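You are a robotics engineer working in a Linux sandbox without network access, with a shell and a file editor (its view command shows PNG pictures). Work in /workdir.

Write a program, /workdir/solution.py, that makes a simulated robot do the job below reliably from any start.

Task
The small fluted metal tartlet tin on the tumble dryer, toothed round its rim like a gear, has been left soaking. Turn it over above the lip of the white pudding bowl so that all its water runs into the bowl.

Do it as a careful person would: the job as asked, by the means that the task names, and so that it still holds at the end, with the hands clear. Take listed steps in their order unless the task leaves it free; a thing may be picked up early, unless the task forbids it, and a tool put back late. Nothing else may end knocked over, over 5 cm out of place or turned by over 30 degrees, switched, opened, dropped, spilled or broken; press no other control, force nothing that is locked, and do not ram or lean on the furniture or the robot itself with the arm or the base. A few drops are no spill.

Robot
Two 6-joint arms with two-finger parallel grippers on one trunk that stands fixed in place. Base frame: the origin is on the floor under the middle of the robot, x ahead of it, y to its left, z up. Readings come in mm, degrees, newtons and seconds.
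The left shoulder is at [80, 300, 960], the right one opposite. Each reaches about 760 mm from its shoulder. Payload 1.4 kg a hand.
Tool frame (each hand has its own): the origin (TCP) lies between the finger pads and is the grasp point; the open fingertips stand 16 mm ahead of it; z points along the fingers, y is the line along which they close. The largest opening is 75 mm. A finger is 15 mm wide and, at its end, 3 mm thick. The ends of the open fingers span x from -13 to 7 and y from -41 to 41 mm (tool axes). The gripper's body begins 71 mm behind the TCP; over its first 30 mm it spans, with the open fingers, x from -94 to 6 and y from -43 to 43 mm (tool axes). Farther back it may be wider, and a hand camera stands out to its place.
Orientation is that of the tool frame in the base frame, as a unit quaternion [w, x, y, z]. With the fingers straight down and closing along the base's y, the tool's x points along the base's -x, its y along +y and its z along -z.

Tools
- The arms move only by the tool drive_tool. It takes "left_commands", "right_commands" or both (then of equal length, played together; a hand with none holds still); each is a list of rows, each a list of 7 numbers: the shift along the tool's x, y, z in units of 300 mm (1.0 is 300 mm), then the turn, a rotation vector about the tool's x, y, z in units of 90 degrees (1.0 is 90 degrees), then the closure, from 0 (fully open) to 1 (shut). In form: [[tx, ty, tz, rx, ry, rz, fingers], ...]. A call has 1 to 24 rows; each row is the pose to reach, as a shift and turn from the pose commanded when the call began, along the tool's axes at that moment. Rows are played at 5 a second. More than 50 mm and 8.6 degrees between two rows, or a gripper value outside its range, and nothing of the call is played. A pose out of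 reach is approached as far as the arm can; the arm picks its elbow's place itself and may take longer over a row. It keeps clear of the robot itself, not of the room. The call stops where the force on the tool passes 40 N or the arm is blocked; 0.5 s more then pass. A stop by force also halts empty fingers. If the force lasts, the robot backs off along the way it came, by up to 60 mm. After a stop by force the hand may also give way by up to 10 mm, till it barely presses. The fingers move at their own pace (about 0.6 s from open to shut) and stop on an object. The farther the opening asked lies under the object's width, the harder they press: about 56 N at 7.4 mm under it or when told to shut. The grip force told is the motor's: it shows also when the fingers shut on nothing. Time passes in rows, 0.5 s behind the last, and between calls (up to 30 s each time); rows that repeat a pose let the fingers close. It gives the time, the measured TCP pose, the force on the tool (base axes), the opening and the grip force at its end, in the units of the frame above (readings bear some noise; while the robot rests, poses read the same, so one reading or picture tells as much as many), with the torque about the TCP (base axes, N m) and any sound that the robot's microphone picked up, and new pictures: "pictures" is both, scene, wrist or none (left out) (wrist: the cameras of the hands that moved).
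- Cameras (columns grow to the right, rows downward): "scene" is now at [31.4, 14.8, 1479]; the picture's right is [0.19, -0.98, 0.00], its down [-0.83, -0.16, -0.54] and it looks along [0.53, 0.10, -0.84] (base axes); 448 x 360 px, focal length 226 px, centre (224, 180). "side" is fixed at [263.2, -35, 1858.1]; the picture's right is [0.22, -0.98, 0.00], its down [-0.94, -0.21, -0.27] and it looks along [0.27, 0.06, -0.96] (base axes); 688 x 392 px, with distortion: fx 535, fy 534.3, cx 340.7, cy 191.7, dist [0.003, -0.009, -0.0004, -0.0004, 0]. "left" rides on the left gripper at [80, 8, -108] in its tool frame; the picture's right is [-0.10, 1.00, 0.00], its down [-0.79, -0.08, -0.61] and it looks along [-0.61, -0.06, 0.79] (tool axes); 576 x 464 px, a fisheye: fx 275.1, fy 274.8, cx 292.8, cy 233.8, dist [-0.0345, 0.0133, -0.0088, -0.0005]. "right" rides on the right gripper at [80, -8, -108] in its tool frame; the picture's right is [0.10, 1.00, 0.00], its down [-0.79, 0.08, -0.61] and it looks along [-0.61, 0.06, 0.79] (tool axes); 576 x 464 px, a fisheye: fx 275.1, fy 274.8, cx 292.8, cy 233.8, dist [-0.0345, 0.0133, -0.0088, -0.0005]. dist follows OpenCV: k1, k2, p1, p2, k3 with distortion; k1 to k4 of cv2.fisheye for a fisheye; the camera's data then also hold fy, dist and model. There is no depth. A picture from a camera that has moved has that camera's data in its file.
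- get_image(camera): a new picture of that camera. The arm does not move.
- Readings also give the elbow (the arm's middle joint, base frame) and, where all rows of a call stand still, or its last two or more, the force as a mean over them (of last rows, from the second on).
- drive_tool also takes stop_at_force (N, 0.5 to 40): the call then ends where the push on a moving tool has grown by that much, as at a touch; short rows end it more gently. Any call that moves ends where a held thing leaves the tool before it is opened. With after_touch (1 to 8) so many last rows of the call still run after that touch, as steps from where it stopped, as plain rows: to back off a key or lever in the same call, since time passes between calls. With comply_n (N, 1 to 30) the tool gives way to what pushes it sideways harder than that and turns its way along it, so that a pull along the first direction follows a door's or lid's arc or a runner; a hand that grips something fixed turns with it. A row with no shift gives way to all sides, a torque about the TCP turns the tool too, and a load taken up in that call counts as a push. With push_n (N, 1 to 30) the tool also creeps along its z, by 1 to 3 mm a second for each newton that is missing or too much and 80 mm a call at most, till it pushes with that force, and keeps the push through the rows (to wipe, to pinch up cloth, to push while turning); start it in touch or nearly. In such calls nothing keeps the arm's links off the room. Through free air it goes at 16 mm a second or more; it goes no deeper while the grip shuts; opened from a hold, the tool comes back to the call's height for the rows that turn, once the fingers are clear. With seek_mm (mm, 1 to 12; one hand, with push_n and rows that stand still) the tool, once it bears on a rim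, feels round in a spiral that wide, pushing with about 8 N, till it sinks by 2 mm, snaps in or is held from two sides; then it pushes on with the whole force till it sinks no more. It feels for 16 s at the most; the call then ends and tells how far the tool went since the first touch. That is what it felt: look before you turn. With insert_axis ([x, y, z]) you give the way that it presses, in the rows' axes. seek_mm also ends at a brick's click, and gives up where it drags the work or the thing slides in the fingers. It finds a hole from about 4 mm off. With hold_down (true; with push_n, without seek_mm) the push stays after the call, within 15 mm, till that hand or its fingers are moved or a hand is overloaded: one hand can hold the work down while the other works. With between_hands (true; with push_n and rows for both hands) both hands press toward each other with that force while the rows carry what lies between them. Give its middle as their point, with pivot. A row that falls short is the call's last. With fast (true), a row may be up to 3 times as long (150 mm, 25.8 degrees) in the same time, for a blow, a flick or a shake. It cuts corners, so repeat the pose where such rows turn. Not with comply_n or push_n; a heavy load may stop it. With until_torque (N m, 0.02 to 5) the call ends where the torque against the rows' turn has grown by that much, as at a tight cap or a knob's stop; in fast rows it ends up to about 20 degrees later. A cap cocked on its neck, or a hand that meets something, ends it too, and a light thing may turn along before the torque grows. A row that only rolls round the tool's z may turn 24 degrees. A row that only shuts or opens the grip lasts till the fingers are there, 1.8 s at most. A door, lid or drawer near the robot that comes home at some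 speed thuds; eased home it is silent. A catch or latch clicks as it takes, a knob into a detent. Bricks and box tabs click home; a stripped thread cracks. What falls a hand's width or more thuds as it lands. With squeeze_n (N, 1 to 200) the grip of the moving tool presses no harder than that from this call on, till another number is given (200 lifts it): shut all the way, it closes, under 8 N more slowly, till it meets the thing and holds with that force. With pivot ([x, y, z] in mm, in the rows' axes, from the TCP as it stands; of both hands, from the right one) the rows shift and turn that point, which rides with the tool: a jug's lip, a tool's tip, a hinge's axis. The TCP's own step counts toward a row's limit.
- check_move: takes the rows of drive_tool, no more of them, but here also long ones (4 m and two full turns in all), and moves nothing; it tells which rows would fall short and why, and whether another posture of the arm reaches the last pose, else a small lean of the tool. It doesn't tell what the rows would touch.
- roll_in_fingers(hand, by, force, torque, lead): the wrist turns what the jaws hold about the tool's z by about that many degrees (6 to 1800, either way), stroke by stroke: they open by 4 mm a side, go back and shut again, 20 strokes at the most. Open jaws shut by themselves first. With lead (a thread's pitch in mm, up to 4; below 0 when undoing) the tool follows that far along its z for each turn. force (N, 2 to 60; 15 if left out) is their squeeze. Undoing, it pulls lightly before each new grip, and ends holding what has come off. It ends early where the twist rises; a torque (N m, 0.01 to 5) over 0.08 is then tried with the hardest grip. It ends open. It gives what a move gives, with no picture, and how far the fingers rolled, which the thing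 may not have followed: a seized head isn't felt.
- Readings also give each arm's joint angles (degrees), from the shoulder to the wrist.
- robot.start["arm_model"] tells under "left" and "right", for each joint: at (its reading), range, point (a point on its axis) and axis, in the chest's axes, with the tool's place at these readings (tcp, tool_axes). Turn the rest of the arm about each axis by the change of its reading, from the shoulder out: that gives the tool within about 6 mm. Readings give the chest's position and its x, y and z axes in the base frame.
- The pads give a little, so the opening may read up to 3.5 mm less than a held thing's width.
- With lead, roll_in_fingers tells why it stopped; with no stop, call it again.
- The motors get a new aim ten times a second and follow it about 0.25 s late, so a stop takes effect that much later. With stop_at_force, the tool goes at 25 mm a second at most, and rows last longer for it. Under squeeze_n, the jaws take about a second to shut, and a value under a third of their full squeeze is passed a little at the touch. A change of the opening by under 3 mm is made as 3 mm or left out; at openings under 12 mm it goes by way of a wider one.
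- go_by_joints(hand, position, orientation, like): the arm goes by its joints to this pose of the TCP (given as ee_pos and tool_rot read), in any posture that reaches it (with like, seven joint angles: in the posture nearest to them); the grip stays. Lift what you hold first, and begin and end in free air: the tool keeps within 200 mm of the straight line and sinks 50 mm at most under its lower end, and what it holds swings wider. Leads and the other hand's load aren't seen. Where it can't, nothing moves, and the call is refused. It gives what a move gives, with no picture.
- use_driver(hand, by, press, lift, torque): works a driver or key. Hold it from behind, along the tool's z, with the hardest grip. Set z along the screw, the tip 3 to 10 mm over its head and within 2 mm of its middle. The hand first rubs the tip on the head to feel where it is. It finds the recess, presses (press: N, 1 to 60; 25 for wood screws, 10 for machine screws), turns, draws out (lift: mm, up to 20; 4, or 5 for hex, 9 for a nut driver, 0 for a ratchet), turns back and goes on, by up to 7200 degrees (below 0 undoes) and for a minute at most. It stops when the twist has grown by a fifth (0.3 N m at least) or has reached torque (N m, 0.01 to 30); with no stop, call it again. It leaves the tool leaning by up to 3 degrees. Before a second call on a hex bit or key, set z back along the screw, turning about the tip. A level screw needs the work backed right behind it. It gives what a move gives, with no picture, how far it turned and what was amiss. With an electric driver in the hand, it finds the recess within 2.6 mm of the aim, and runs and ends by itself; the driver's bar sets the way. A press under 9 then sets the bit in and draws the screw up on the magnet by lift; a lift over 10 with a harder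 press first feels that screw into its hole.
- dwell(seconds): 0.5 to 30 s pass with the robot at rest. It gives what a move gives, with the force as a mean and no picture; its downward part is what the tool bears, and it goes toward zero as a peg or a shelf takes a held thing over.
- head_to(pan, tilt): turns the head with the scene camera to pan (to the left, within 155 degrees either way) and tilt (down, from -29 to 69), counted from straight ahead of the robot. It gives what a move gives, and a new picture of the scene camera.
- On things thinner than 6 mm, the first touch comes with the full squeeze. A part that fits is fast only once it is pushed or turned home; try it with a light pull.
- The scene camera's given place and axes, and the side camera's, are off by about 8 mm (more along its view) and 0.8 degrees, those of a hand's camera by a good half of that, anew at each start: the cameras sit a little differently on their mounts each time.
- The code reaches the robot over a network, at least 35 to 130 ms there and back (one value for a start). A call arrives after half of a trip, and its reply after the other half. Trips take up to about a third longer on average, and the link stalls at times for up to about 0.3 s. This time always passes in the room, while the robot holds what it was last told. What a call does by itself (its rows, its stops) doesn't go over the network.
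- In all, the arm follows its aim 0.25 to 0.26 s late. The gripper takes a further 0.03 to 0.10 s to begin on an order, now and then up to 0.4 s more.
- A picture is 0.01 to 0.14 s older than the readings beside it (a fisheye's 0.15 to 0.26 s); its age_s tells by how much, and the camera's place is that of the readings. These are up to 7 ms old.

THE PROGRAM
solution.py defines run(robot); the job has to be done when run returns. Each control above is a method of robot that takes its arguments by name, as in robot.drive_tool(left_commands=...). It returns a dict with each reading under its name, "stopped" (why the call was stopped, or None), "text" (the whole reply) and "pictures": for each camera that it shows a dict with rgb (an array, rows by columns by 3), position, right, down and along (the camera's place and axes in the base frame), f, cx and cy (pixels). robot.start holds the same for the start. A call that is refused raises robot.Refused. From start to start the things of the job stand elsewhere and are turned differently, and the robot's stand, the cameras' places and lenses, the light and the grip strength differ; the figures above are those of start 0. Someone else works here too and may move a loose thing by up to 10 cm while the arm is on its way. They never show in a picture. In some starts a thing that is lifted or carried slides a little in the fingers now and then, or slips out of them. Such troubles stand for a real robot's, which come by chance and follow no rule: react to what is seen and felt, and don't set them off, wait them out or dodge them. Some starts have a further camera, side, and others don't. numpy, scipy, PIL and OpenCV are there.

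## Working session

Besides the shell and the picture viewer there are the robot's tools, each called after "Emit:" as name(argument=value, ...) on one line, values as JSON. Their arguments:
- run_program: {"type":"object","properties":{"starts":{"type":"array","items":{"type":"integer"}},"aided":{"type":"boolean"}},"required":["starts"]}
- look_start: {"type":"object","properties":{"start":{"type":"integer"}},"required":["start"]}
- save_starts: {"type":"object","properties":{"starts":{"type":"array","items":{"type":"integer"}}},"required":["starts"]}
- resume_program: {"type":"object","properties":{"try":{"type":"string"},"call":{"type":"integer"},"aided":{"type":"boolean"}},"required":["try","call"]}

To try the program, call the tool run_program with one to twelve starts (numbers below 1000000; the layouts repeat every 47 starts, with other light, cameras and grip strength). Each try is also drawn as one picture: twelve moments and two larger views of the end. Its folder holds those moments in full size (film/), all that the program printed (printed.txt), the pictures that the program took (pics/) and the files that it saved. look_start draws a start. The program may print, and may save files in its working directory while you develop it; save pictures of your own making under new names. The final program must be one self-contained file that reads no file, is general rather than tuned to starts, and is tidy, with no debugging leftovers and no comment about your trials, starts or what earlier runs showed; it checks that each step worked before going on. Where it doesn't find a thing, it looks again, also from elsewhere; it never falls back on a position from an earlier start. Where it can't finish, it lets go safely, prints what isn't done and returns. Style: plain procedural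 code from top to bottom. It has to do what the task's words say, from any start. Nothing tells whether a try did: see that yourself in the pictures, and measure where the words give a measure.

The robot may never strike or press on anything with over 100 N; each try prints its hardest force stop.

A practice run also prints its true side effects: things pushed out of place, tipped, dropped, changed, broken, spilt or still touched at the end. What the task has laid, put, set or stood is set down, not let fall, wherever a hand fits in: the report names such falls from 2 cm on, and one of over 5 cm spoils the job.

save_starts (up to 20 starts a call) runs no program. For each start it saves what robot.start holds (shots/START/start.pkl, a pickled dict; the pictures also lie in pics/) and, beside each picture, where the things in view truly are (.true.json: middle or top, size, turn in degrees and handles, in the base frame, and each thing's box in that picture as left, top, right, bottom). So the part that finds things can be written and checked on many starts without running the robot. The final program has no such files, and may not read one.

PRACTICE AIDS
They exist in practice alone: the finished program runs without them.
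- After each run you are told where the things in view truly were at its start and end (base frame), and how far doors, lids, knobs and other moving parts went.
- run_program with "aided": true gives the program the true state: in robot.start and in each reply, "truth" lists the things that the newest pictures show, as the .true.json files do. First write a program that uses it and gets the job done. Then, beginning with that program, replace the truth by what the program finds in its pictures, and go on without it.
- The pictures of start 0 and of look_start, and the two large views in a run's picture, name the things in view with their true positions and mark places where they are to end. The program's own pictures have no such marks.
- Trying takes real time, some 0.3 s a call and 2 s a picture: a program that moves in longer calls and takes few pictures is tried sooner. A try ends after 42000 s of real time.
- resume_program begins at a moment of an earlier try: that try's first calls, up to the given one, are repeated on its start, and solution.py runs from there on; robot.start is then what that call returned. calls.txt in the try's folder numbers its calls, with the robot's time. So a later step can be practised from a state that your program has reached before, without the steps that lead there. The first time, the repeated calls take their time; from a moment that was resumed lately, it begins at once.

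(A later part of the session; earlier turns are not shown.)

View /workdir/v/m.png

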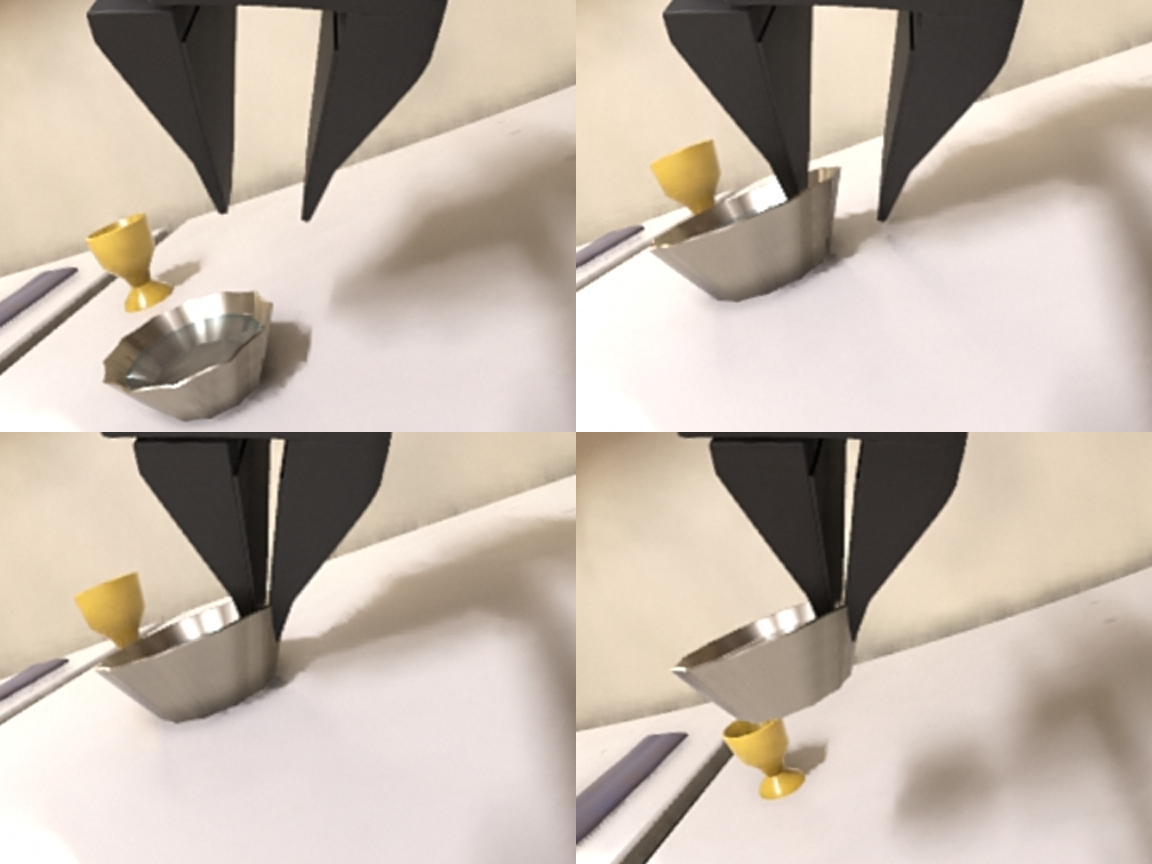

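```bash
cd /workdir && ls && wc -l p*.py
```

```text
__pycache__
build.sh
cam.py
data.py
dev.py
e1.py
e2.py
e3.py
e4.py
e5.py
e6.py
e7.py
e8.py
fit.py
kin.py
lib0.py
mk_tins.py
mont.py
old
old2
ov.py
p1_geom.py
p2_see.py
p2b_scene.py
p2c_wrist.py
p3_plan.py
p4_move.py
p5_job.py
pics
prog.py
reach.py
rect.py
runs
shots
sm.py
solution.py
start0
t1.py
t10.py
t11.py
t12.py
t13.py
t14.py
t15.py
t16.py
t17.py
t2.py
t3.py
t4.py
t5.py
t6.py
t7.py
t8.py
t9.py
tab.py
tins.pkl
tins_new.pkl
tips.py
tl.py
v
   54 p1_geom.py
   45 p2_see.py
   68 p2b_scene.py
  129 p2c_wrist.py
  188 p3_plan.py
  137 p4_move.py
  248 p5_job.py
  869 prog.py
 1738 total
```

```bash
cd /workdir && cat p1_geom.py p3_plan.py p4_move.py
```

```text
"""Empty the tartlet tin into the pudding bowl and stand it back on the dryer.

Lengths are in mm and angles in degrees. A pose is a pair (position, rotation matrix).
"""
import cv2
import numpy as np
from scipy.optimize import least_squares
from scipy.spatial import cKDTree
from scipy.spatial.transform import Rotation

SIDE = {"left": 1, "right": -1}
UP = np.array([0.0, 0.0, 1.0])
TOP = 850.0
TIN_RADIUS, TIN_FOOT, TIN_HEIGHT = 32.5, 20.5, 24.3
BOWL_RADIUS, BOWL_HEIGHT = 73.0, 59.0
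CLUTTER_HEIGHT = 60.0
RIM_LEVEL = TOP + TIN_HEIGHT
LIP_LEVEL = TOP + BOWL_HEIGHT


# ---------------------------------------------------------------- geometry

def turn(vector):
    """Rotation matrix of a rotation vector given in degrees."""
    return Rotation.from_rotvec(np.radians(vector)).as_matrix()


def turn_between(start, end):
    """Rotation vector (degrees, base axes) that leads from one orientation to another."""
    return np.degrees(Rotation.from_matrix(end @ start.T).as_rotvec())


def heading(yaw):
    return np.array([np.cos(np.radians(yaw)), np.sin(np.radians(yaw)), 0.0])


def hand_axes(yaw, pitch, roll=0.0):
    """Tool axes with the fingers `pitch` below the level; at no roll the camera hangs underneath."""
    return turn([0, 0, yaw]) @ turn([0, pitch + 90, 0]) @ turn([0, 0, roll])


def facing(axes):
    """Yaw and pitch of the fingers."""
    return np.degrees(np.arctan2(axes[1, 2], axes[0, 2])), np.degrees(np.arcsin(-axes[2, 2]))


def ring(radius, height=0.0, count=48):
    angles = np.arange(count) * 2 * np.pi / count
    return np.stack([radius * np.cos(angles), radius * np.sin(angles), np.full(count, height)], 1)


def grid(xs, ys, zs):
    return np.stack(np.meshgrid(xs, ys, zs, indexing="ij"), -1).reshape(-1, 3).astype(float)



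# ---------------------------------------------------------------- planning

JOINT_LOW = np.array([-118.0, -88.0, -88.0, -88.0, -88.0, -118.0])
JOINT_HIGH = np.array([118.0, 118.0, 161.0, 88.0, 88.0, 118.0])
UPPER_ARM, FOREARM = 264.0, 252.2
# Pitches of the fingers for gripping: cost, how far the tin's middle lies ahead of the TCP, the TCP's height over the rim.
GRIPS = {40: (0, 1, -7), 46: (12, 1, -6), 35: (20, 3, -5), 16: (40, 4, -11), 31: (90, 6, 3)}
SECOND_GRIP_COST = 70
BACK_OFF, SLIDE_HEIGHT = 45.0, 5.0
# Ways to tip the tin, the best first: cost, forward slant of the stream, how far it falls short of the bowl's middle.
TIPPINGS = ((0, 45, 0), (4, 38, 5), (10, 32, 12), (25, 28, 20), (50, 22, 25), (90, 16, 30), (140, 14, 38), (200, 14, 46))


def reach_left(arm, position, axes):
    """Millimetres of stretch and degrees of joint travel that the arm has to spare at a pose."""
    axes = axes @ arm["lean"].T
    wrist = position - arm["offset"] - axes @ [44.0, 0.0, 166.3] - arm["shoulder"]
    yaw = np.degrees(np.arctan2(wrist[1], wrist[0]))
    pitch, swing, roll = Rotation.from_matrix(hand_axes(yaw, 0).T @ axes).as_euler("YXZ", degrees=True)
    out = np.hypot(wrist[0], wrist[1]) - 20 - 74 * np.cos(np.radians(pitch))
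    up = wrist[2] + 74 * np.sin(np.radians(pitch))
    stretch = np.hypot(out, up)
    side = np.clip(stretch, 60, UPPER_ARM + FOREARM - 0.01)
    bend = 180 - np.degrees(np.arccos((UPPER_ARM ** 2 + FOREARM ** 2 - side ** 2) / (2 * UPPER_ARM * FOREARM)))
    rise = np.degrees(np.arctan2(up, out) + np.arccos((UPPER_ARM ** 2 + side ** 2 - FOREARM ** 2) / (2 * UPPER_ARM * side)))
    joints = np.array([yaw, 90 - rise, bend, pitch + rise - bend - 13.75, swing, roll])
    return UPPER_ARM + FOREARM - stretch, np.minimum(joints - JOINT_LOW, JOINT_HIGH - joints).min()


def reachable(arm, poses, spare):
    return all(np.all(np.array(reach_left(arm, *pose)) > [spare, 3]) for pose in poses)


def bearing(arm, place):
    """Direction from the arm's shoulder to a place."""
    way = place - arm["offset"] - arm["shoulder"]
    return np.degrees(np.arctan2(way[1], way[0]))


def within_reach(arm, position, axes, spare):
    """The position, drawn in towards the shoulder as far as it takes to leave that much stretch to spare."""
    for _ in range(3):
        position = position - max(0, spare - reach_left(arm, position, axes)[0]) * heading(bearing(arm, position))
    return position


def hand_points(gap):
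    """Points over the fingers, the gripper's body, the wrist and the camera, in the tool frame."""
    inner = gap / 2
    parts = [grid([-5, 7], [inner, inner + 4], [0, 14]), grid([-26, -10, 7], [inner, inner + 9], [-14]),
             grid([-38, -15, 7], [inner, inner + 16], [-34]), grid([-62, -40, -16, 7], [0, 25, inner + 24], [-55, -72]),
             grid([-94, -70, -44, -20, 6], [0, 22, 43], [-72, -101]), grid([-80, -44, -8], [0, 36], [-130, -160, -190]),
             grid([-90, -44, 2], [0, 45], [-230, -280]), grid([30, 52, 73], [0, 20], [-116, -132]),
             grid([89], [0, 20], [-104]), grid([101], [0, 20], [-120])]
    return np.concatenate([part * [1, side, 1] for part in parts for side in (1, -1)])


def held_points(hold):
    """Points over the shut hand and the tin in it, in the tool frame."""
    return np.r_[hand_points(58), TIN_SHAPE[::3] @ hold[1].T + hold[0]]


def headroom(world, points, pose, berth):
    """How far the points, riding with the tool, stay above the top and what stands within `berth` of them."""
    points = points @ pose[1].T + pose[0]
    levels = np.where(points[:, 0] > world["corner"][0] - berth - 15, TOP, TOP - 200)
    if len(world["clutter"]):
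        levels[cKDTree(world["clutter"][:, :2]).query(points[:, :2])[0] < berth] = TOP + CLUTTER_HEIGHT
    levels[np.hypot(*(points - world["bowl"]).T[:2]) < BOWL_RADIUS + berth] = world["bowl"][2]
    return (points[:, 2] - levels).min()


def grip_pose(tin, yaw, pitch, back=0.0, up=0.0):
    """Pose that grips a tin with its rim's middle at `tin`, or one that stands back and up from it."""
    _, ahead, height = GRIPS[pitch]
    return tin - (ahead + back) * heading(yaw) + (height + up) * UP, hand_axes(yaw, pitch)


def view_heights(pitch):
    """Heights over the grip from which the hand camera has the tin in view, the first one clear of all things."""
    return (100, 48, SLIDE_HEIGHT) if pitch > 30 else (140, 92)


def best_grip(world, arm, tin, pitch, shun=None):
    """Cost and yaw of the best way for the arm to come at a tin there. The cost is infinite if there is none.

    With `shun`, a yaw at which the fingers met two of the tin's six corners, only yaws between corners count.
    """
    best = (np.inf, 0.0)
    points = hand_points(75)
    for swing in sorted(range(-60, 61, 5), key=abs):
        cost, yaw = GRIPS[pitch][0] + abs(swing) * 0.4, bearing(arm, tin) + swing
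        if cost > best[0]:
            break
        if shun is not None and abs((yaw - shun) % 60 - 30) > 11:
            continue
        way = [grip_pose(tin, yaw, pitch, back, SLIDE_HEIGHT) for back in (0, BACK_OFF / 2, BACK_OFF)]
        view = grip_pose(tin, yaw, pitch, BACK_OFF, view_heights(pitch)[0])
        cost += next((extra for spare, extra in ((16, 0), (10, 15), (4, 40), (-5, 120), (-15, 200), (-30, 300)) if reachable(arm, way + [view], spare)), np.inf)
        if cost < best[0]:
            cost += next((extra for berth, extra in ((30, 0), (20, 15), (12, 40))
                          if all(headroom(world, points, pose, berth) > 6 for pose in way)), np.inf)
        best = min(best, (cost, yaw))
    return best


def planned_hold(pitch):
    """Pose of the tin in the tool frame after a grip as planned."""
    position, axes = grip_pose(np.zeros(3), 0, pitch)
    return -axes.T @ position, axes.T


def tilt_of(hold, axes):
    return np.degrees(np.arccos(np.clip((axes @ hold[1])[2, 2], -1, 1)))


def poses_over_bowl(world, hold, lip, aim, steps):
    """Poses at these (yaw, pitch, roll, least height) with the tin's lip over `aim` and everything above the bowl."""
    points, height = held_points(hold), 0.0
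    for yaw, pitch, roll, least in steps:
        axes = hand_axes(yaw, pitch, roll)
        position = aim - axes @ lip
        height = max(height, least, position[2] + 22 - headroom(world, points, (position, axes), 22))
        yield np.array([position[0], position[1], height]), axes


def plan_tipping(world, arm, hold):
    """Cost, lip, aim and steps that tip the tin sideways and forwards, so that the water passes the fingertip."""
    centre, up = hold[0], hold[1][:, 2]
    ahead = np.cross([0, 1, 0], up) / np.hypot(up[0], up[2])
    tilts = np.radians(np.arange(0, 86, 2.5))[:, None]
    yaw = bearing(arm, world["bowl"])
    for cost, slant, short in TIPPINGS:
        aim = world["bowl"] - short * heading(yaw)
        for side in (SIDE[arm["hand"]], -SIDE[arm["hand"]]):
            spout = np.cos(np.radians(slant)) * side * np.cross(up, ahead) + np.sin(np.radians(slant)) * ahead
            lip = centre + (TIN_RADIUS + 4) * spout
            x, y, z = (np.cos(tilts) * up - np.sin(tilts) * spout).T
            steps = np.c_[np.full(len(x), yaw), np.degrees(np.arcsin(-z)), np.degrees(np.arctan2(y, -x)), np.zeros(len(x))]
            if reachable(arm, poses_over_bowl(world, hold, lip, aim, steps[::3]), 12 if cost < 20 else 5):
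                return cost, lip, aim, steps
    return np.inf, None, None, None


def plan_turning_over(world, arm, lip, aim, last):
    """Steps that go on from the last one of the tipping and turn the tin as far over as the wrist allows."""
    endings = grid(range(-60, 61, 20), range(-35, 16, 5), range(108, 165, 6)) * [1, 1, np.sign(last[2])] + [last[0], 0, 0]
    endings = [np.r_[ending, last[3] + rise] for ending in endings for rise in (0, 70, 140)]
    endings.sort(key=lambda end: abs(end[0] - last[0]) / 10 + end[3] / 20 - min(tilt_of(arm["hold"], hand_axes(*end[:3])), 132))
    for ending in endings:
        steps = last + (ending - last) * np.linspace(0, 1, 25)[1:, None] ** [1, 1, 1.5, 0.7]
        if all(reachable(arm, poses_over_bowl(world, arm["hold"], lip, aim, part), 4) for part in (steps[-1:], steps)):
            return steps
    return np.empty((0, 4))


def plan_pour(world, arm):
    """Poses that tip the water out and then turn the tin over. None if the bowl is too far."""
    _, lip, aim, steps = plan_tipping(world, arm, arm["hold"])
    if steps is None:
        return None
    height = list(poses_over_bowl(world, arm["hold"], lip, aim, steps))[-1][0][2]
    steps = np.r_[steps, plan_turning_over(world, arm, lip, aim, np.r_[steps[-1, :3], height])]
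    return list(poses_over_bowl(world, arm["hold"], lip, aim, steps))


def plan_move(world, arms):
    """The arm, yaw and pitch to take the tin with, and where to stand it for a second grip (or None to pour at once).

    None if there is no way.
    """
    ways = [(arm, pitch) for arm in arms for pitch in GRIPS]
    firsts = [best_grip(world, arm, world["tin"], pitch) for arm, pitch in ways]
    pours = [plan_tipping(world, arm, planned_hold(pitch))[0] if pitch < arm["too_steep"] else np.inf for arm, pitch in ways]
    plans = [(cost + pour_cost, arm, yaw, pitch, None) for (arm, pitch), (cost, yaw), pour_cost in zip(ways, firsts, pours)]
    (cost, yaw), (arm, pitch) = min(zip(firsts, ways), key=lambda first: first[0][0])
    for place in world["corner"] + grid([55, 110], np.arange(-460, -79, 30), [TIN_HEIGHT]):
        to_beat = min(plan[0] for plan in plans)
        moving = cost + SECOND_GRIP_COST + np.linalg.norm(place - world["tin"]) / 40
        if moving < to_beat and headroom(world, TIN_SHAPE, (place, np.eye(3)), 35) > -1:
            moving += best_grip(world, arm, place, pitch)[0] - GRIPS[pitch][0]
            plans += [(moving + pour_cost + best_grip(world, other, place, other_pitch)[0], arm, yaw, pitch, place)
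                      for (other, other_pitch), pour_cost in zip(ways, pours) if moving + pour_cost + GRIPS[other_pitch][0] < to_beat]
    best = min(plans, key=lambda plan: plan[0])
    note("plan", best[0], best[1]["hand"], *best[2:])
    return best[1:] if best[0] < np.inf else None


# ---------------------------------------------------------------- moving an arm

SQUEEZE = 56


def read_pose(reply, hand):
    w, x, y, z = reply[hand + "_tool_rot"]
    return np.array(reply[hand + "_ee_pos"], float), Rotation.from_quat([x, y, z, w]).as_matrix()


def new_arm(robot, hand):
    """What is known of one arm. `offset` and `lean` lead from its readings to where its hand truly is."""
    position, axes = read_pose(robot.start, hand)
    return {"robot": robot, "hand": hand, "shoulder": np.array([60.0, 300.0 * SIDE[hand], 960.0]), "reply": robot.start,
            "command": (position, axes), "closure": 0.0, "hold": None, "offset": np.zeros(3), "lean": np.eye(3), "leans": [],
            "too_steep": 90, "camera": moved_camera(robot.start["pictures"][hand], -axes.T @ position, axes.T)}


def measured(arm):
    position, axes = read_pose(arm["reply"], arm["hand"])
    return position + arm["offset"], axes @ arm["lean"]


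def commanded(arm):
    return arm["command"][0] + arm["offset"], arm["command"][1] @ arm["lean"]


def finger_gap(arm):
    return arm["reply"][arm["hand"] + "_finger_gap"]


def gripping(arm):
    return arm["closure"] == 1 and 48 < finger_gap(arm) < 70


def drive(arm, poses, **options):
    """Play up to 24 poses, short of full stretch, where the arm sways. Raises RuntimeError on a stop or when the tin is lost."""
    start, start_axes = arm["command"]
    rows = []
    for position, axes in poses:
        command = within_reach(arm, position, axes, 2.5) - arm["offset"], axes @ arm["lean"].T
        rows.append([*start_axes.T @ (command[0] - start) / 300, *start_axes.T @ turn_between(start_axes, command[1]) / 90, arm["closure"]])
    try:
        arm["reply"] = arm["robot"].drive_tool(**{arm["hand"] + "_commands": np.array(rows).tolist()}, **options)
    except arm["robot"].Refused as refusal:
        raise RuntimeError(f"a move was refused: {refusal}")
    arm["command"] = read_pose(arm["reply"], arm["hand"]) if arm["reply"]["stopped"] else command
    if arm["hold"] is not None and not gripping(arm):
        arm["hold"] = None
        raise RuntimeError("the tin slipped out of the fingers")
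    if arm["reply"]["stopped"]:
        raise RuntimeError(f"a move was stopped: {arm['reply']['stopped']}")


def glide(arm, position, axes, pace):
    """Command a straight move that starts and ends softly, at a mean of `pace` mm a row."""
    start, start_axes = commanded(arm)
    spin = turn_between(start_axes, axes)
    rows = int(max(1, np.ceil(np.linalg.norm(position - start) / pace), np.ceil(np.linalg.norm(spin) / min(5, pace / 4))))
    calls = -(-rows // 24)
    for call in range(calls):
        eased = (1 - np.cos(np.linspace(0, np.pi, -(-rows // calls) + 1)[1:])) / 2
        drive(arm, [(start + share * (position - start), turn(share * spin) @ start_axes) for share in (call + eased) / calls])


def led(arm, position, axes):
    """The command for a pose that keeps the present lead over the soft, sticking joints, within bounds."""
    (now, now_axes), (aim, aim_axes) = measured(arm), commanded(arm)
    spin = turn_between(now_axes, aim_axes)
    return position + np.clip(aim - now, -22, 22), turn(spin * min(1, 9 / (np.linalg.norm(spin) + 1e-9))) @ axes


def trim(arm, position, axes, tolerance, pace=8):
    """Bring the measured pose to a nearby pose, or as near to it as the arm reaches."""
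    position = within_reach(arm, position, axes, 3)
    for _ in range(5):
        now, now_axes = measured(arm)
        if abs(position - now).max() < tolerance and np.linalg.norm(turn_between(now_axes, axes)) < tolerance * 0.7:
            break
        glide(arm, *led(arm, position, axes), pace)


def travel(arm, position, axes, pace, tolerance=4):
    glide(arm, position, axes, pace)
    trim(arm, position, axes, tolerance)


def work_fingers(arm, closure):
    arm["closure"] = closure
    drive(arm, [commanded(arm)] * (8 if closure else 4), squeeze_n=SQUEEZE)


def rise(arm, height, axes, pace):
    """Take the hand up to a height, and in towards the shoulder if it is near the end of its reach."""
    trim(arm, within_reach(arm, np.r_[measured(arm)[0][:2], height], axes, 16), axes, 5, pace)


def park(arm):
    """Lift the empty hand clear and take it to the side, out of the head camera's way."""
    position, axes = measured(arm)
    if position[2] < 985:
        rise(arm, 1000, axes, 20)
    glide(arm, np.array([400.0, 400.0 * SIDE[arm["hand"]], 1060.0]), hand_axes(10 * SIDE[arm["hand"]], 45), 30)


def hand_picture(arm):
    """A new picture of the hand camera, with the camera's pose in the tool frame."""
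    return dict(arm["camera"], rgb=arm["robot"].get_image(camera=arm["hand"])["pictures"][arm["hand"]]["rgb"])


def correct_mount(arm):
    """Correct the hand camera's place by where the open fingers appear. True if they did."""
    seen = fit_mount(hand_picture(arm))
    if seen:
        arm["camera"] = moved_camera(arm["camera"], -seen[1].T @ seen[0], seen[1].T)
    return seen is not None


def sight(arm, look, centre, axes, span):
    """Pose of the tin's rim or the bowl's lip near a guess, by the hand camera. None if it isn't there."""
    picture = hand_picture(arm)
    in_front = finger_shapes(finger_gap(arm))
    if look is BOWL_LOOK:
        in_front.append(TIN_SHAPE @ arm["hold"][1].T + arm["hold"][0])
    centre, axes, share = locate(moved_camera(picture, *measured(arm)), look, centre, axes, span, cover(picture, in_front))
    return (centre, axes) if share > 0.62 else None


def align(arm, seen, tin):
    """Correct the arm's readings so that the tin, as its camera saw it, lies at `tin` and stands level."""
    position, axes = measured(arm)
    upright = turn(np.degrees(np.cross(seen[1][:, 2], UP)))
    arm["leans"].append(turn_between(np.eye(3), arm["lean"] @ axes.T @ upright @ axes))
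    arm["lean"] = turn(np.median(arm["leans"], 0))
    arm["offset"] = arm["offset"] + tin - position - measured(arm)[1] @ axes.T @ (seen[0] - position)
```

```bash
cd /workdir && cat p5_job.py dev.py build.sh
```

```text
# ---------------------------------------------------------------- the steps of the job

def look_round(robot):
    """Survey the top, turning the head to other views if the things don't show."""
    for pan, tilt in ((-3, 48), (-15, 55), (10, 42)):
        world = survey(robot.head_to(pan=pan, tilt=tilt)["pictures"]["scene"])
        if world:
            return world
    return None


def confirm_tin(arm, world, yaw):
    """Look at the tin from above and correct the arm's readings by it. False if the survey has to be made again."""
    position, axes = grip_pose(world["tin"], yaw, 40, 58, 107)
    travel(arm, within_reach(arm, position, axes, 16), axes, 25)
    seen = sight(arm, TIN_LOOK, world["tin"], np.eye(3), 70)
    arm["leans"] = []
    if seen is None:
        arm.update(offset=np.zeros(3), lean=np.eye(3))
        return False
    align(arm, seen, world["tin"])
    return np.hypot(*(seen[0] - world["tin"])[:2]) < 18


def approach(arm, tin, yaw, pitch):
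    """Come down in front of the tin and slide the open fingers round its rim, looking again on the way."""
    first, *others = view_heights(pitch)
    travel(arm, *grip_pose(tin, yaw, pitch, BACK_OFF, first), 20, 6)
    for back, up in [(BACK_OFF, up) for up in others] + [(0, SLIDE_HEIGHT)] * (pitch > 30):
        trim(arm, *grip_pose(tin, yaw, pitch, back, up), 2)
        seen = sight(arm, TIN_LOOK, tin, np.eye(3), 50 if back else 30)
        if seen and np.linalg.norm(seen[0] - tin) < 16:
            align(arm, seen, tin)
        elif seen or back:
            raise RuntimeError("the tin isn't where it was seen")
    if pitch < 30:
        trim(arm, *grip_pose(tin, yaw, pitch, BACK_OFF, SLIDE_HEIGHT), 2)
        trim(arm, *grip_pose(tin, yaw, pitch, 0, SLIDE_HEIGHT), 2)
    trim(arm, *grip_pose(tin, yaw, pitch), 1.8)
    miss = turn([0, 0, -yaw]) @ (measured(arm)[0] - grip_pose(tin, yaw, pitch)[0])
    note("miss", miss)
    if np.any(abs(miss) > [17, 7, 7]):
        raise RuntimeError("the fingers didn't get round the tin")


def check_hold(arm):
    """Measure how the tin lies in the fingers. True if it lies well between them, with room to slide."""
    position, axes = measured(arm)
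    centre, pose = position + axes @ arm["hold"][0], axes @ arm["hold"][1]
    seen = sight(arm, TIN_LOOK, centre, pose, 30)
    if seen:
        swung = np.linalg.norm(turn_between(pose, seen[1])) > 5
        arm["hold"] = axes.T @ (seen[0] - position), axes.T @ (seen[1] if swung else pose)
    ahead, _, above = turn([0, 0, -facing(axes)[0]]) @ axes @ arm["hold"][0]
    note("hold", np.array([ahead, above]), "tilt", tilt_of(arm["hold"], axes), finger_gap(arm))
    return ahead < 14 and above > -1


def let_go(arm):
    """Open the fingers and draw them up and back."""
    arm["hold"] = None
    work_fingers(arm, 0.0)
    position, axes = measured(arm)
    glide(arm, *led(arm, position + 70 * UP - 25 * heading(facing(axes)[0]), axes), 10)


def grip(arm, world, yaw, pitch):
    """Shut the fingers on the tin, if possible on two flat sides of its rim rather than on corners. Gives the yaw."""
    for tries_left in (2, 1, 0):
        approach(arm, world["tin"], yaw, pitch)
        work_fingers(arm, 1.0)
        if not gripping(arm):
            raise RuntimeError("the fingers shut beside the tin")
        cost, other_yaw = best_grip(world, arm, world["tin"], pitch, yaw)
        note("grip", finger_gap(arm), cost, other_yaw - yaw)
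        if finger_gap(arm) < 58 or not tries_left or cost > 220:
            break
        let_go(arm)
        yaw = other_yaw
    position, axes = measured(arm)
    arm["hold"] = axes.T @ (world["tin"] - position), axes.T
    return yaw


def draw_nearer(arm, yaw):
    """Slide the tin along the top till it is well within reach, and let go."""
    position, axes = measured(arm)
    trim(arm, position + 2 * UP - np.clip(45 - reach_left(arm, position, axes)[0], 0, 40) * heading(yaw), axes, 4, 4)
    let_go(arm)


def level_pose(arm, place, yaw):
    """Pose that holds the tin level with its rim's middle at a place."""
    x, y, z = arm["hold"][1][:, 2]
    axes = hand_axes(yaw, np.degrees(np.arcsin(-z)), np.degrees(np.arctan2(y, -x)))
    return place - axes @ arm["hold"][0], axes


def carry(arm, world, place, yaw, watchful):
    """Take the tin, level, to a place: up till all things are cleared, across, and down.

    Each stage makes up for how the tin then lies in the fingers. If `watchful`, a poor hold raises RuntimeError.
    """
    for stage in ("up", "across", "down"):
        if not check_hold(arm) and watchful:
            raise RuntimeError("the tin has slid to the fingertips")
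        start, start_axes = measured(arm)
        start_axes = level_pose(arm, start, facing(start_axes)[0])[1]
        position, axes = level_pose(arm, place, yaw)
        spin, points = turn_between(start_axes, axes), held_points(arm["hold"])
        way = [(np.r_[(start + share * (position - start))[:2], 0], turn(share * spin) @ start_axes) for share in np.linspace(0, 1, 25)]
        height = max(position[2], *(30 - headroom(world, points, pose, 30) for pose in way))
        if stage == "down":
            trim(arm, position, axes, 3)
        elif height > start[2] + 10 or tilt_of(arm["hold"], measured(arm)[1]) > 5:
            rise(arm, max(height, start[2]), start_axes, 10)
        if stage == "across":
            travel(arm, within_reach(arm, np.r_[position[:2], height], axes, 8), axes, 12)


def set_down(arm, world, place, yaw):
    """Lower the tin till the top takes it, and let go."""
    place = place - np.clip(22 - reach_left(arm, *level_pose(arm, place, yaw))[0], 0, 35) * heading(yaw)
    carry(arm, world, place + 40 * UP, yaw, False)
    check_hold(arm)
    position, axes = level_pose(arm, place, yaw)
    glide(arm, *led(arm, position + 18 * UP, axes), 6)
    heights = [measured(arm)[0][2]]
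    while len(heights) < 4 or heights[-4] - heights[-1] > 3 or heights[-1] > position[2] + 12:
        if len(heights) > 20:
            raise RuntimeError("the tin didn't come to rest on the top")
        aim, aim_axes = commanded(arm)
        drive(arm, [(aim - 3 * UP, aim_axes)])
        heights.append(measured(arm)[0][2])
    note("down", np.array(heights) - position[2])
    aim, aim_axes = commanded(arm)
    drive(arm, [(aim + 8 * UP, aim_axes)])
    let_go(arm)


def measure_bowl(arm, world, span):
    """Measure the bowl's lip with the hand camera. True if it is within `span` of where it was thought to be."""
    seen = sight(arm, BOWL_LOOK, world["bowl"], np.eye(3), span)
    if seen is None or np.linalg.norm(seen[0] - world["bowl"]) > span:
        return False
    world["bowl"] = seen[0]
    return True


def pour_poses(arm, world, pitch):
    """The poses of the pour, for the tin as it now lies in the fingers."""
    if not check_hold(arm):
        raise RuntimeError("the tin has slid to the fingertips")
    poses = plan_pour(world, arm)
    if poses is None:
        arm["too_steep"] = pitch
        raise RuntimeError("the bowl is out of reach with this grip")
    return poses


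def reach_bowl(arm, world, pitch):
    """Find the bowl from a little way off, go over it and make sure that it is still there. Gives the poses of the pour."""
    for stand_off in (110, 150, 120):
        yaw = bearing(arm, world["bowl"])
        place = world["bowl"] - stand_off * heading(yaw)
        place[2] = 0
        position, axes = level_pose(arm, place, yaw)
        place[2] = LIP_LEVEL + 45 - position[2] - (held_points(arm["hold"]) @ axes[2]).min()
        carry(arm, world, place, yaw, True)
        if measure_bowl(arm, world, 135):
            position, axes = pour_poses(arm, world, pitch)[0]
            carry(arm, world, position + axes @ arm["hold"][0], facing(axes)[0], True)
            if measure_bowl(arm, world, 25):
                poses = pour_poses(arm, world, pitch)
                trim(arm, *poses[0], 3)
                return poses
    raise RuntimeError("the bowl isn't where it was seen")


def pour(arm, world, poses):
    """Tip the tin slowly over the bowl, turn it over, let it drain and turn it back."""
    for first in range(1, len(poses), 6):
        drive(arm, [led(arm, *pose) for pose in poses[first:first + 6]])
    trim(arm, *poses[-1], 5)
    arm["robot"].dwell(seconds=2)
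    world["emptied"] = tilt_of(arm["hold"], measured(arm)[1]) > 80
    note("tilt", tilt_of(arm["hold"], measured(arm)[1]), tilt_of(arm["hold"], poses[-1][1]))
    back = poses[::-1]
    for first in range(1, len(back), 20):
        drive(arm, [(position + 10 * UP, axes) for position, axes in back[first:first + 20]])


def handle_tin(arms, arm, world, yaw):
    """Pick the tin up and either empty it and stand it back, or stand it where a second grip reaches the bowl."""
    plan = confirm_tin(arm, world, yaw) and plan_move(world, arms)
    if not plan or plan[0] is not arm:
        return
    _, yaw, pitch, relay = plan
    yaw = grip(arm, world, yaw, pitch)
    if pitch > 30 and not check_hold(arm):
        draw_nearer(arm, yaw)
        return
    position, axes = measured(arm)
    rise(arm, position[2] + 30, axes, 5)
    if relay is None:
        pour(arm, world, reach_bowl(arm, world, pitch))
        set_down(arm, world, world["tin"], yaw)
    else:
        set_down(arm, world, relay, best_grip(world, arm, relay, pitch)[1])


def withdraw(arm, world, yaw):
    """Stand the tin back if it is still held, open the fingers if they are shut, and park the hand."""
    for _ in range(3):
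        try:
            if arm["hold"] is not None:
                set_down(arm, world, world["tin"], yaw)
            elif arm["closure"]:
                let_go(arm)
            park(arm)
            return
        except RuntimeError as trouble:
            print("Trouble:", trouble)


def run(robot):
    arms = [new_arm(robot, hand) for hand in SIDE]
    for arm in arms:
        park(arm)
        correct_mount(arm)
    for _ in range(12):
        world = look_round(robot)
        plan = world and plan_move(world, arms)
        if not plan:
            break
        arm, yaw = plan[:2]
        try:
            handle_tin(arms, arm, world, yaw)
        except RuntimeError as trouble:
            print("Trouble:", trouble)
        withdraw(arm, world, yaw)
        if world.get("emptied"):
            note("marks", hand_picture(arm) is None)
            print("Done." if look_round(robot) else "The tin is emptied, but it isn't seen standing on the dryer.")
            return
    print("Not done")


# ---- development wrapper
import pickle as _pk, sys as _sys, time as _time, traceback as _tb
np.set_printoptions(precision=1, suppress=True, linewidth=200)
_LOG = []; _NOW = [0.0]; _TXT = open("notes.txt", "w")
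def note(*a):
    print("%.0f" % _NOW[0], *[np.round(x, 2) if isinstance(x, (float, np.floating)) else x for x in a], file=_TXT, flush=True)
class _Spy:
    def __init__(s, r): s.r = r; s.start = r.start; s.Refused = r.Refused; _LOG.append(("start", [], {}, r.start))
    def __getattr__(s, n):
        f = getattr(s.r, n)
        def g(**k):
            st = [fr.name for fr in _tb.extract_stack()[:-1] if fr.name in _NAMES]
            out = f(**k); _NOW[0] = out.get("time", _NOW[0]); _LOG.append((n, st, k, out))
            for l in out["text"].split("\n"):
                if any(w in l.lower() for w in ("sound", "short", "heard", "microph")): note("TEXT", l[:200])
            if out.get("stopped"): note("STOPPED", st, out["stopped"])
            return out
        return g
_NAMES = [k for k, v in list(globals().items()) if callable(v) and getattr(v, "__module__", "") == __name__ and k not in ("run", "note")]
_locate, _run, _survey, _align = locate, run, survey, align
def locate(camera, shape, centre, axes, span, hidden):
    out = _locate(camera, shape, centre, axes, span, hidden)
    st = [fr.name for fr in _tb.extract_stack()[:-1] if fr.name in _NAMES]
    _LOG.append(("locate", st, dict(camera=camera, lip=shape is BOWL_LOOK, centre=centre, axes=axes, span=span, hidden=hidden > 0), out))
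    note("see", st[-2] if len(st) > 1 else "", "lip" if shape is BOWL_LOOK else "tin", "d", out[0] - centre, "turn", turn_between(axes, out[1]), out[2])
    return out
def survey(camera):
    w = _survey(camera)
    note("survey", w and (w["tin"][:2], w["bowl"][:2], w["corner"][:2], len(w["clutter"])))
    return w
def run(robot):
    try:
        _run(_Spy(robot))
    finally:
        note("end"); _pk.dump(_LOG, open("log.pkl", "wb"))
#!/bin/bash
# build.sh      -> development build (logs notes.txt, log.pkl);  build.sh final -> clean program
cd /workdir; cat p1_geom.py p2_see.py p2b_scene.py p2c_wrist.py p3_plan.py p4_move.py p5_job.py > prog.py
if [ "$1" = final ]; then grep -v '^ *note(' prog.py > solution.py; else cat prog.py dev.py > solution.py; fi
python -m py_compile solution.py && wc -l solution.py
```

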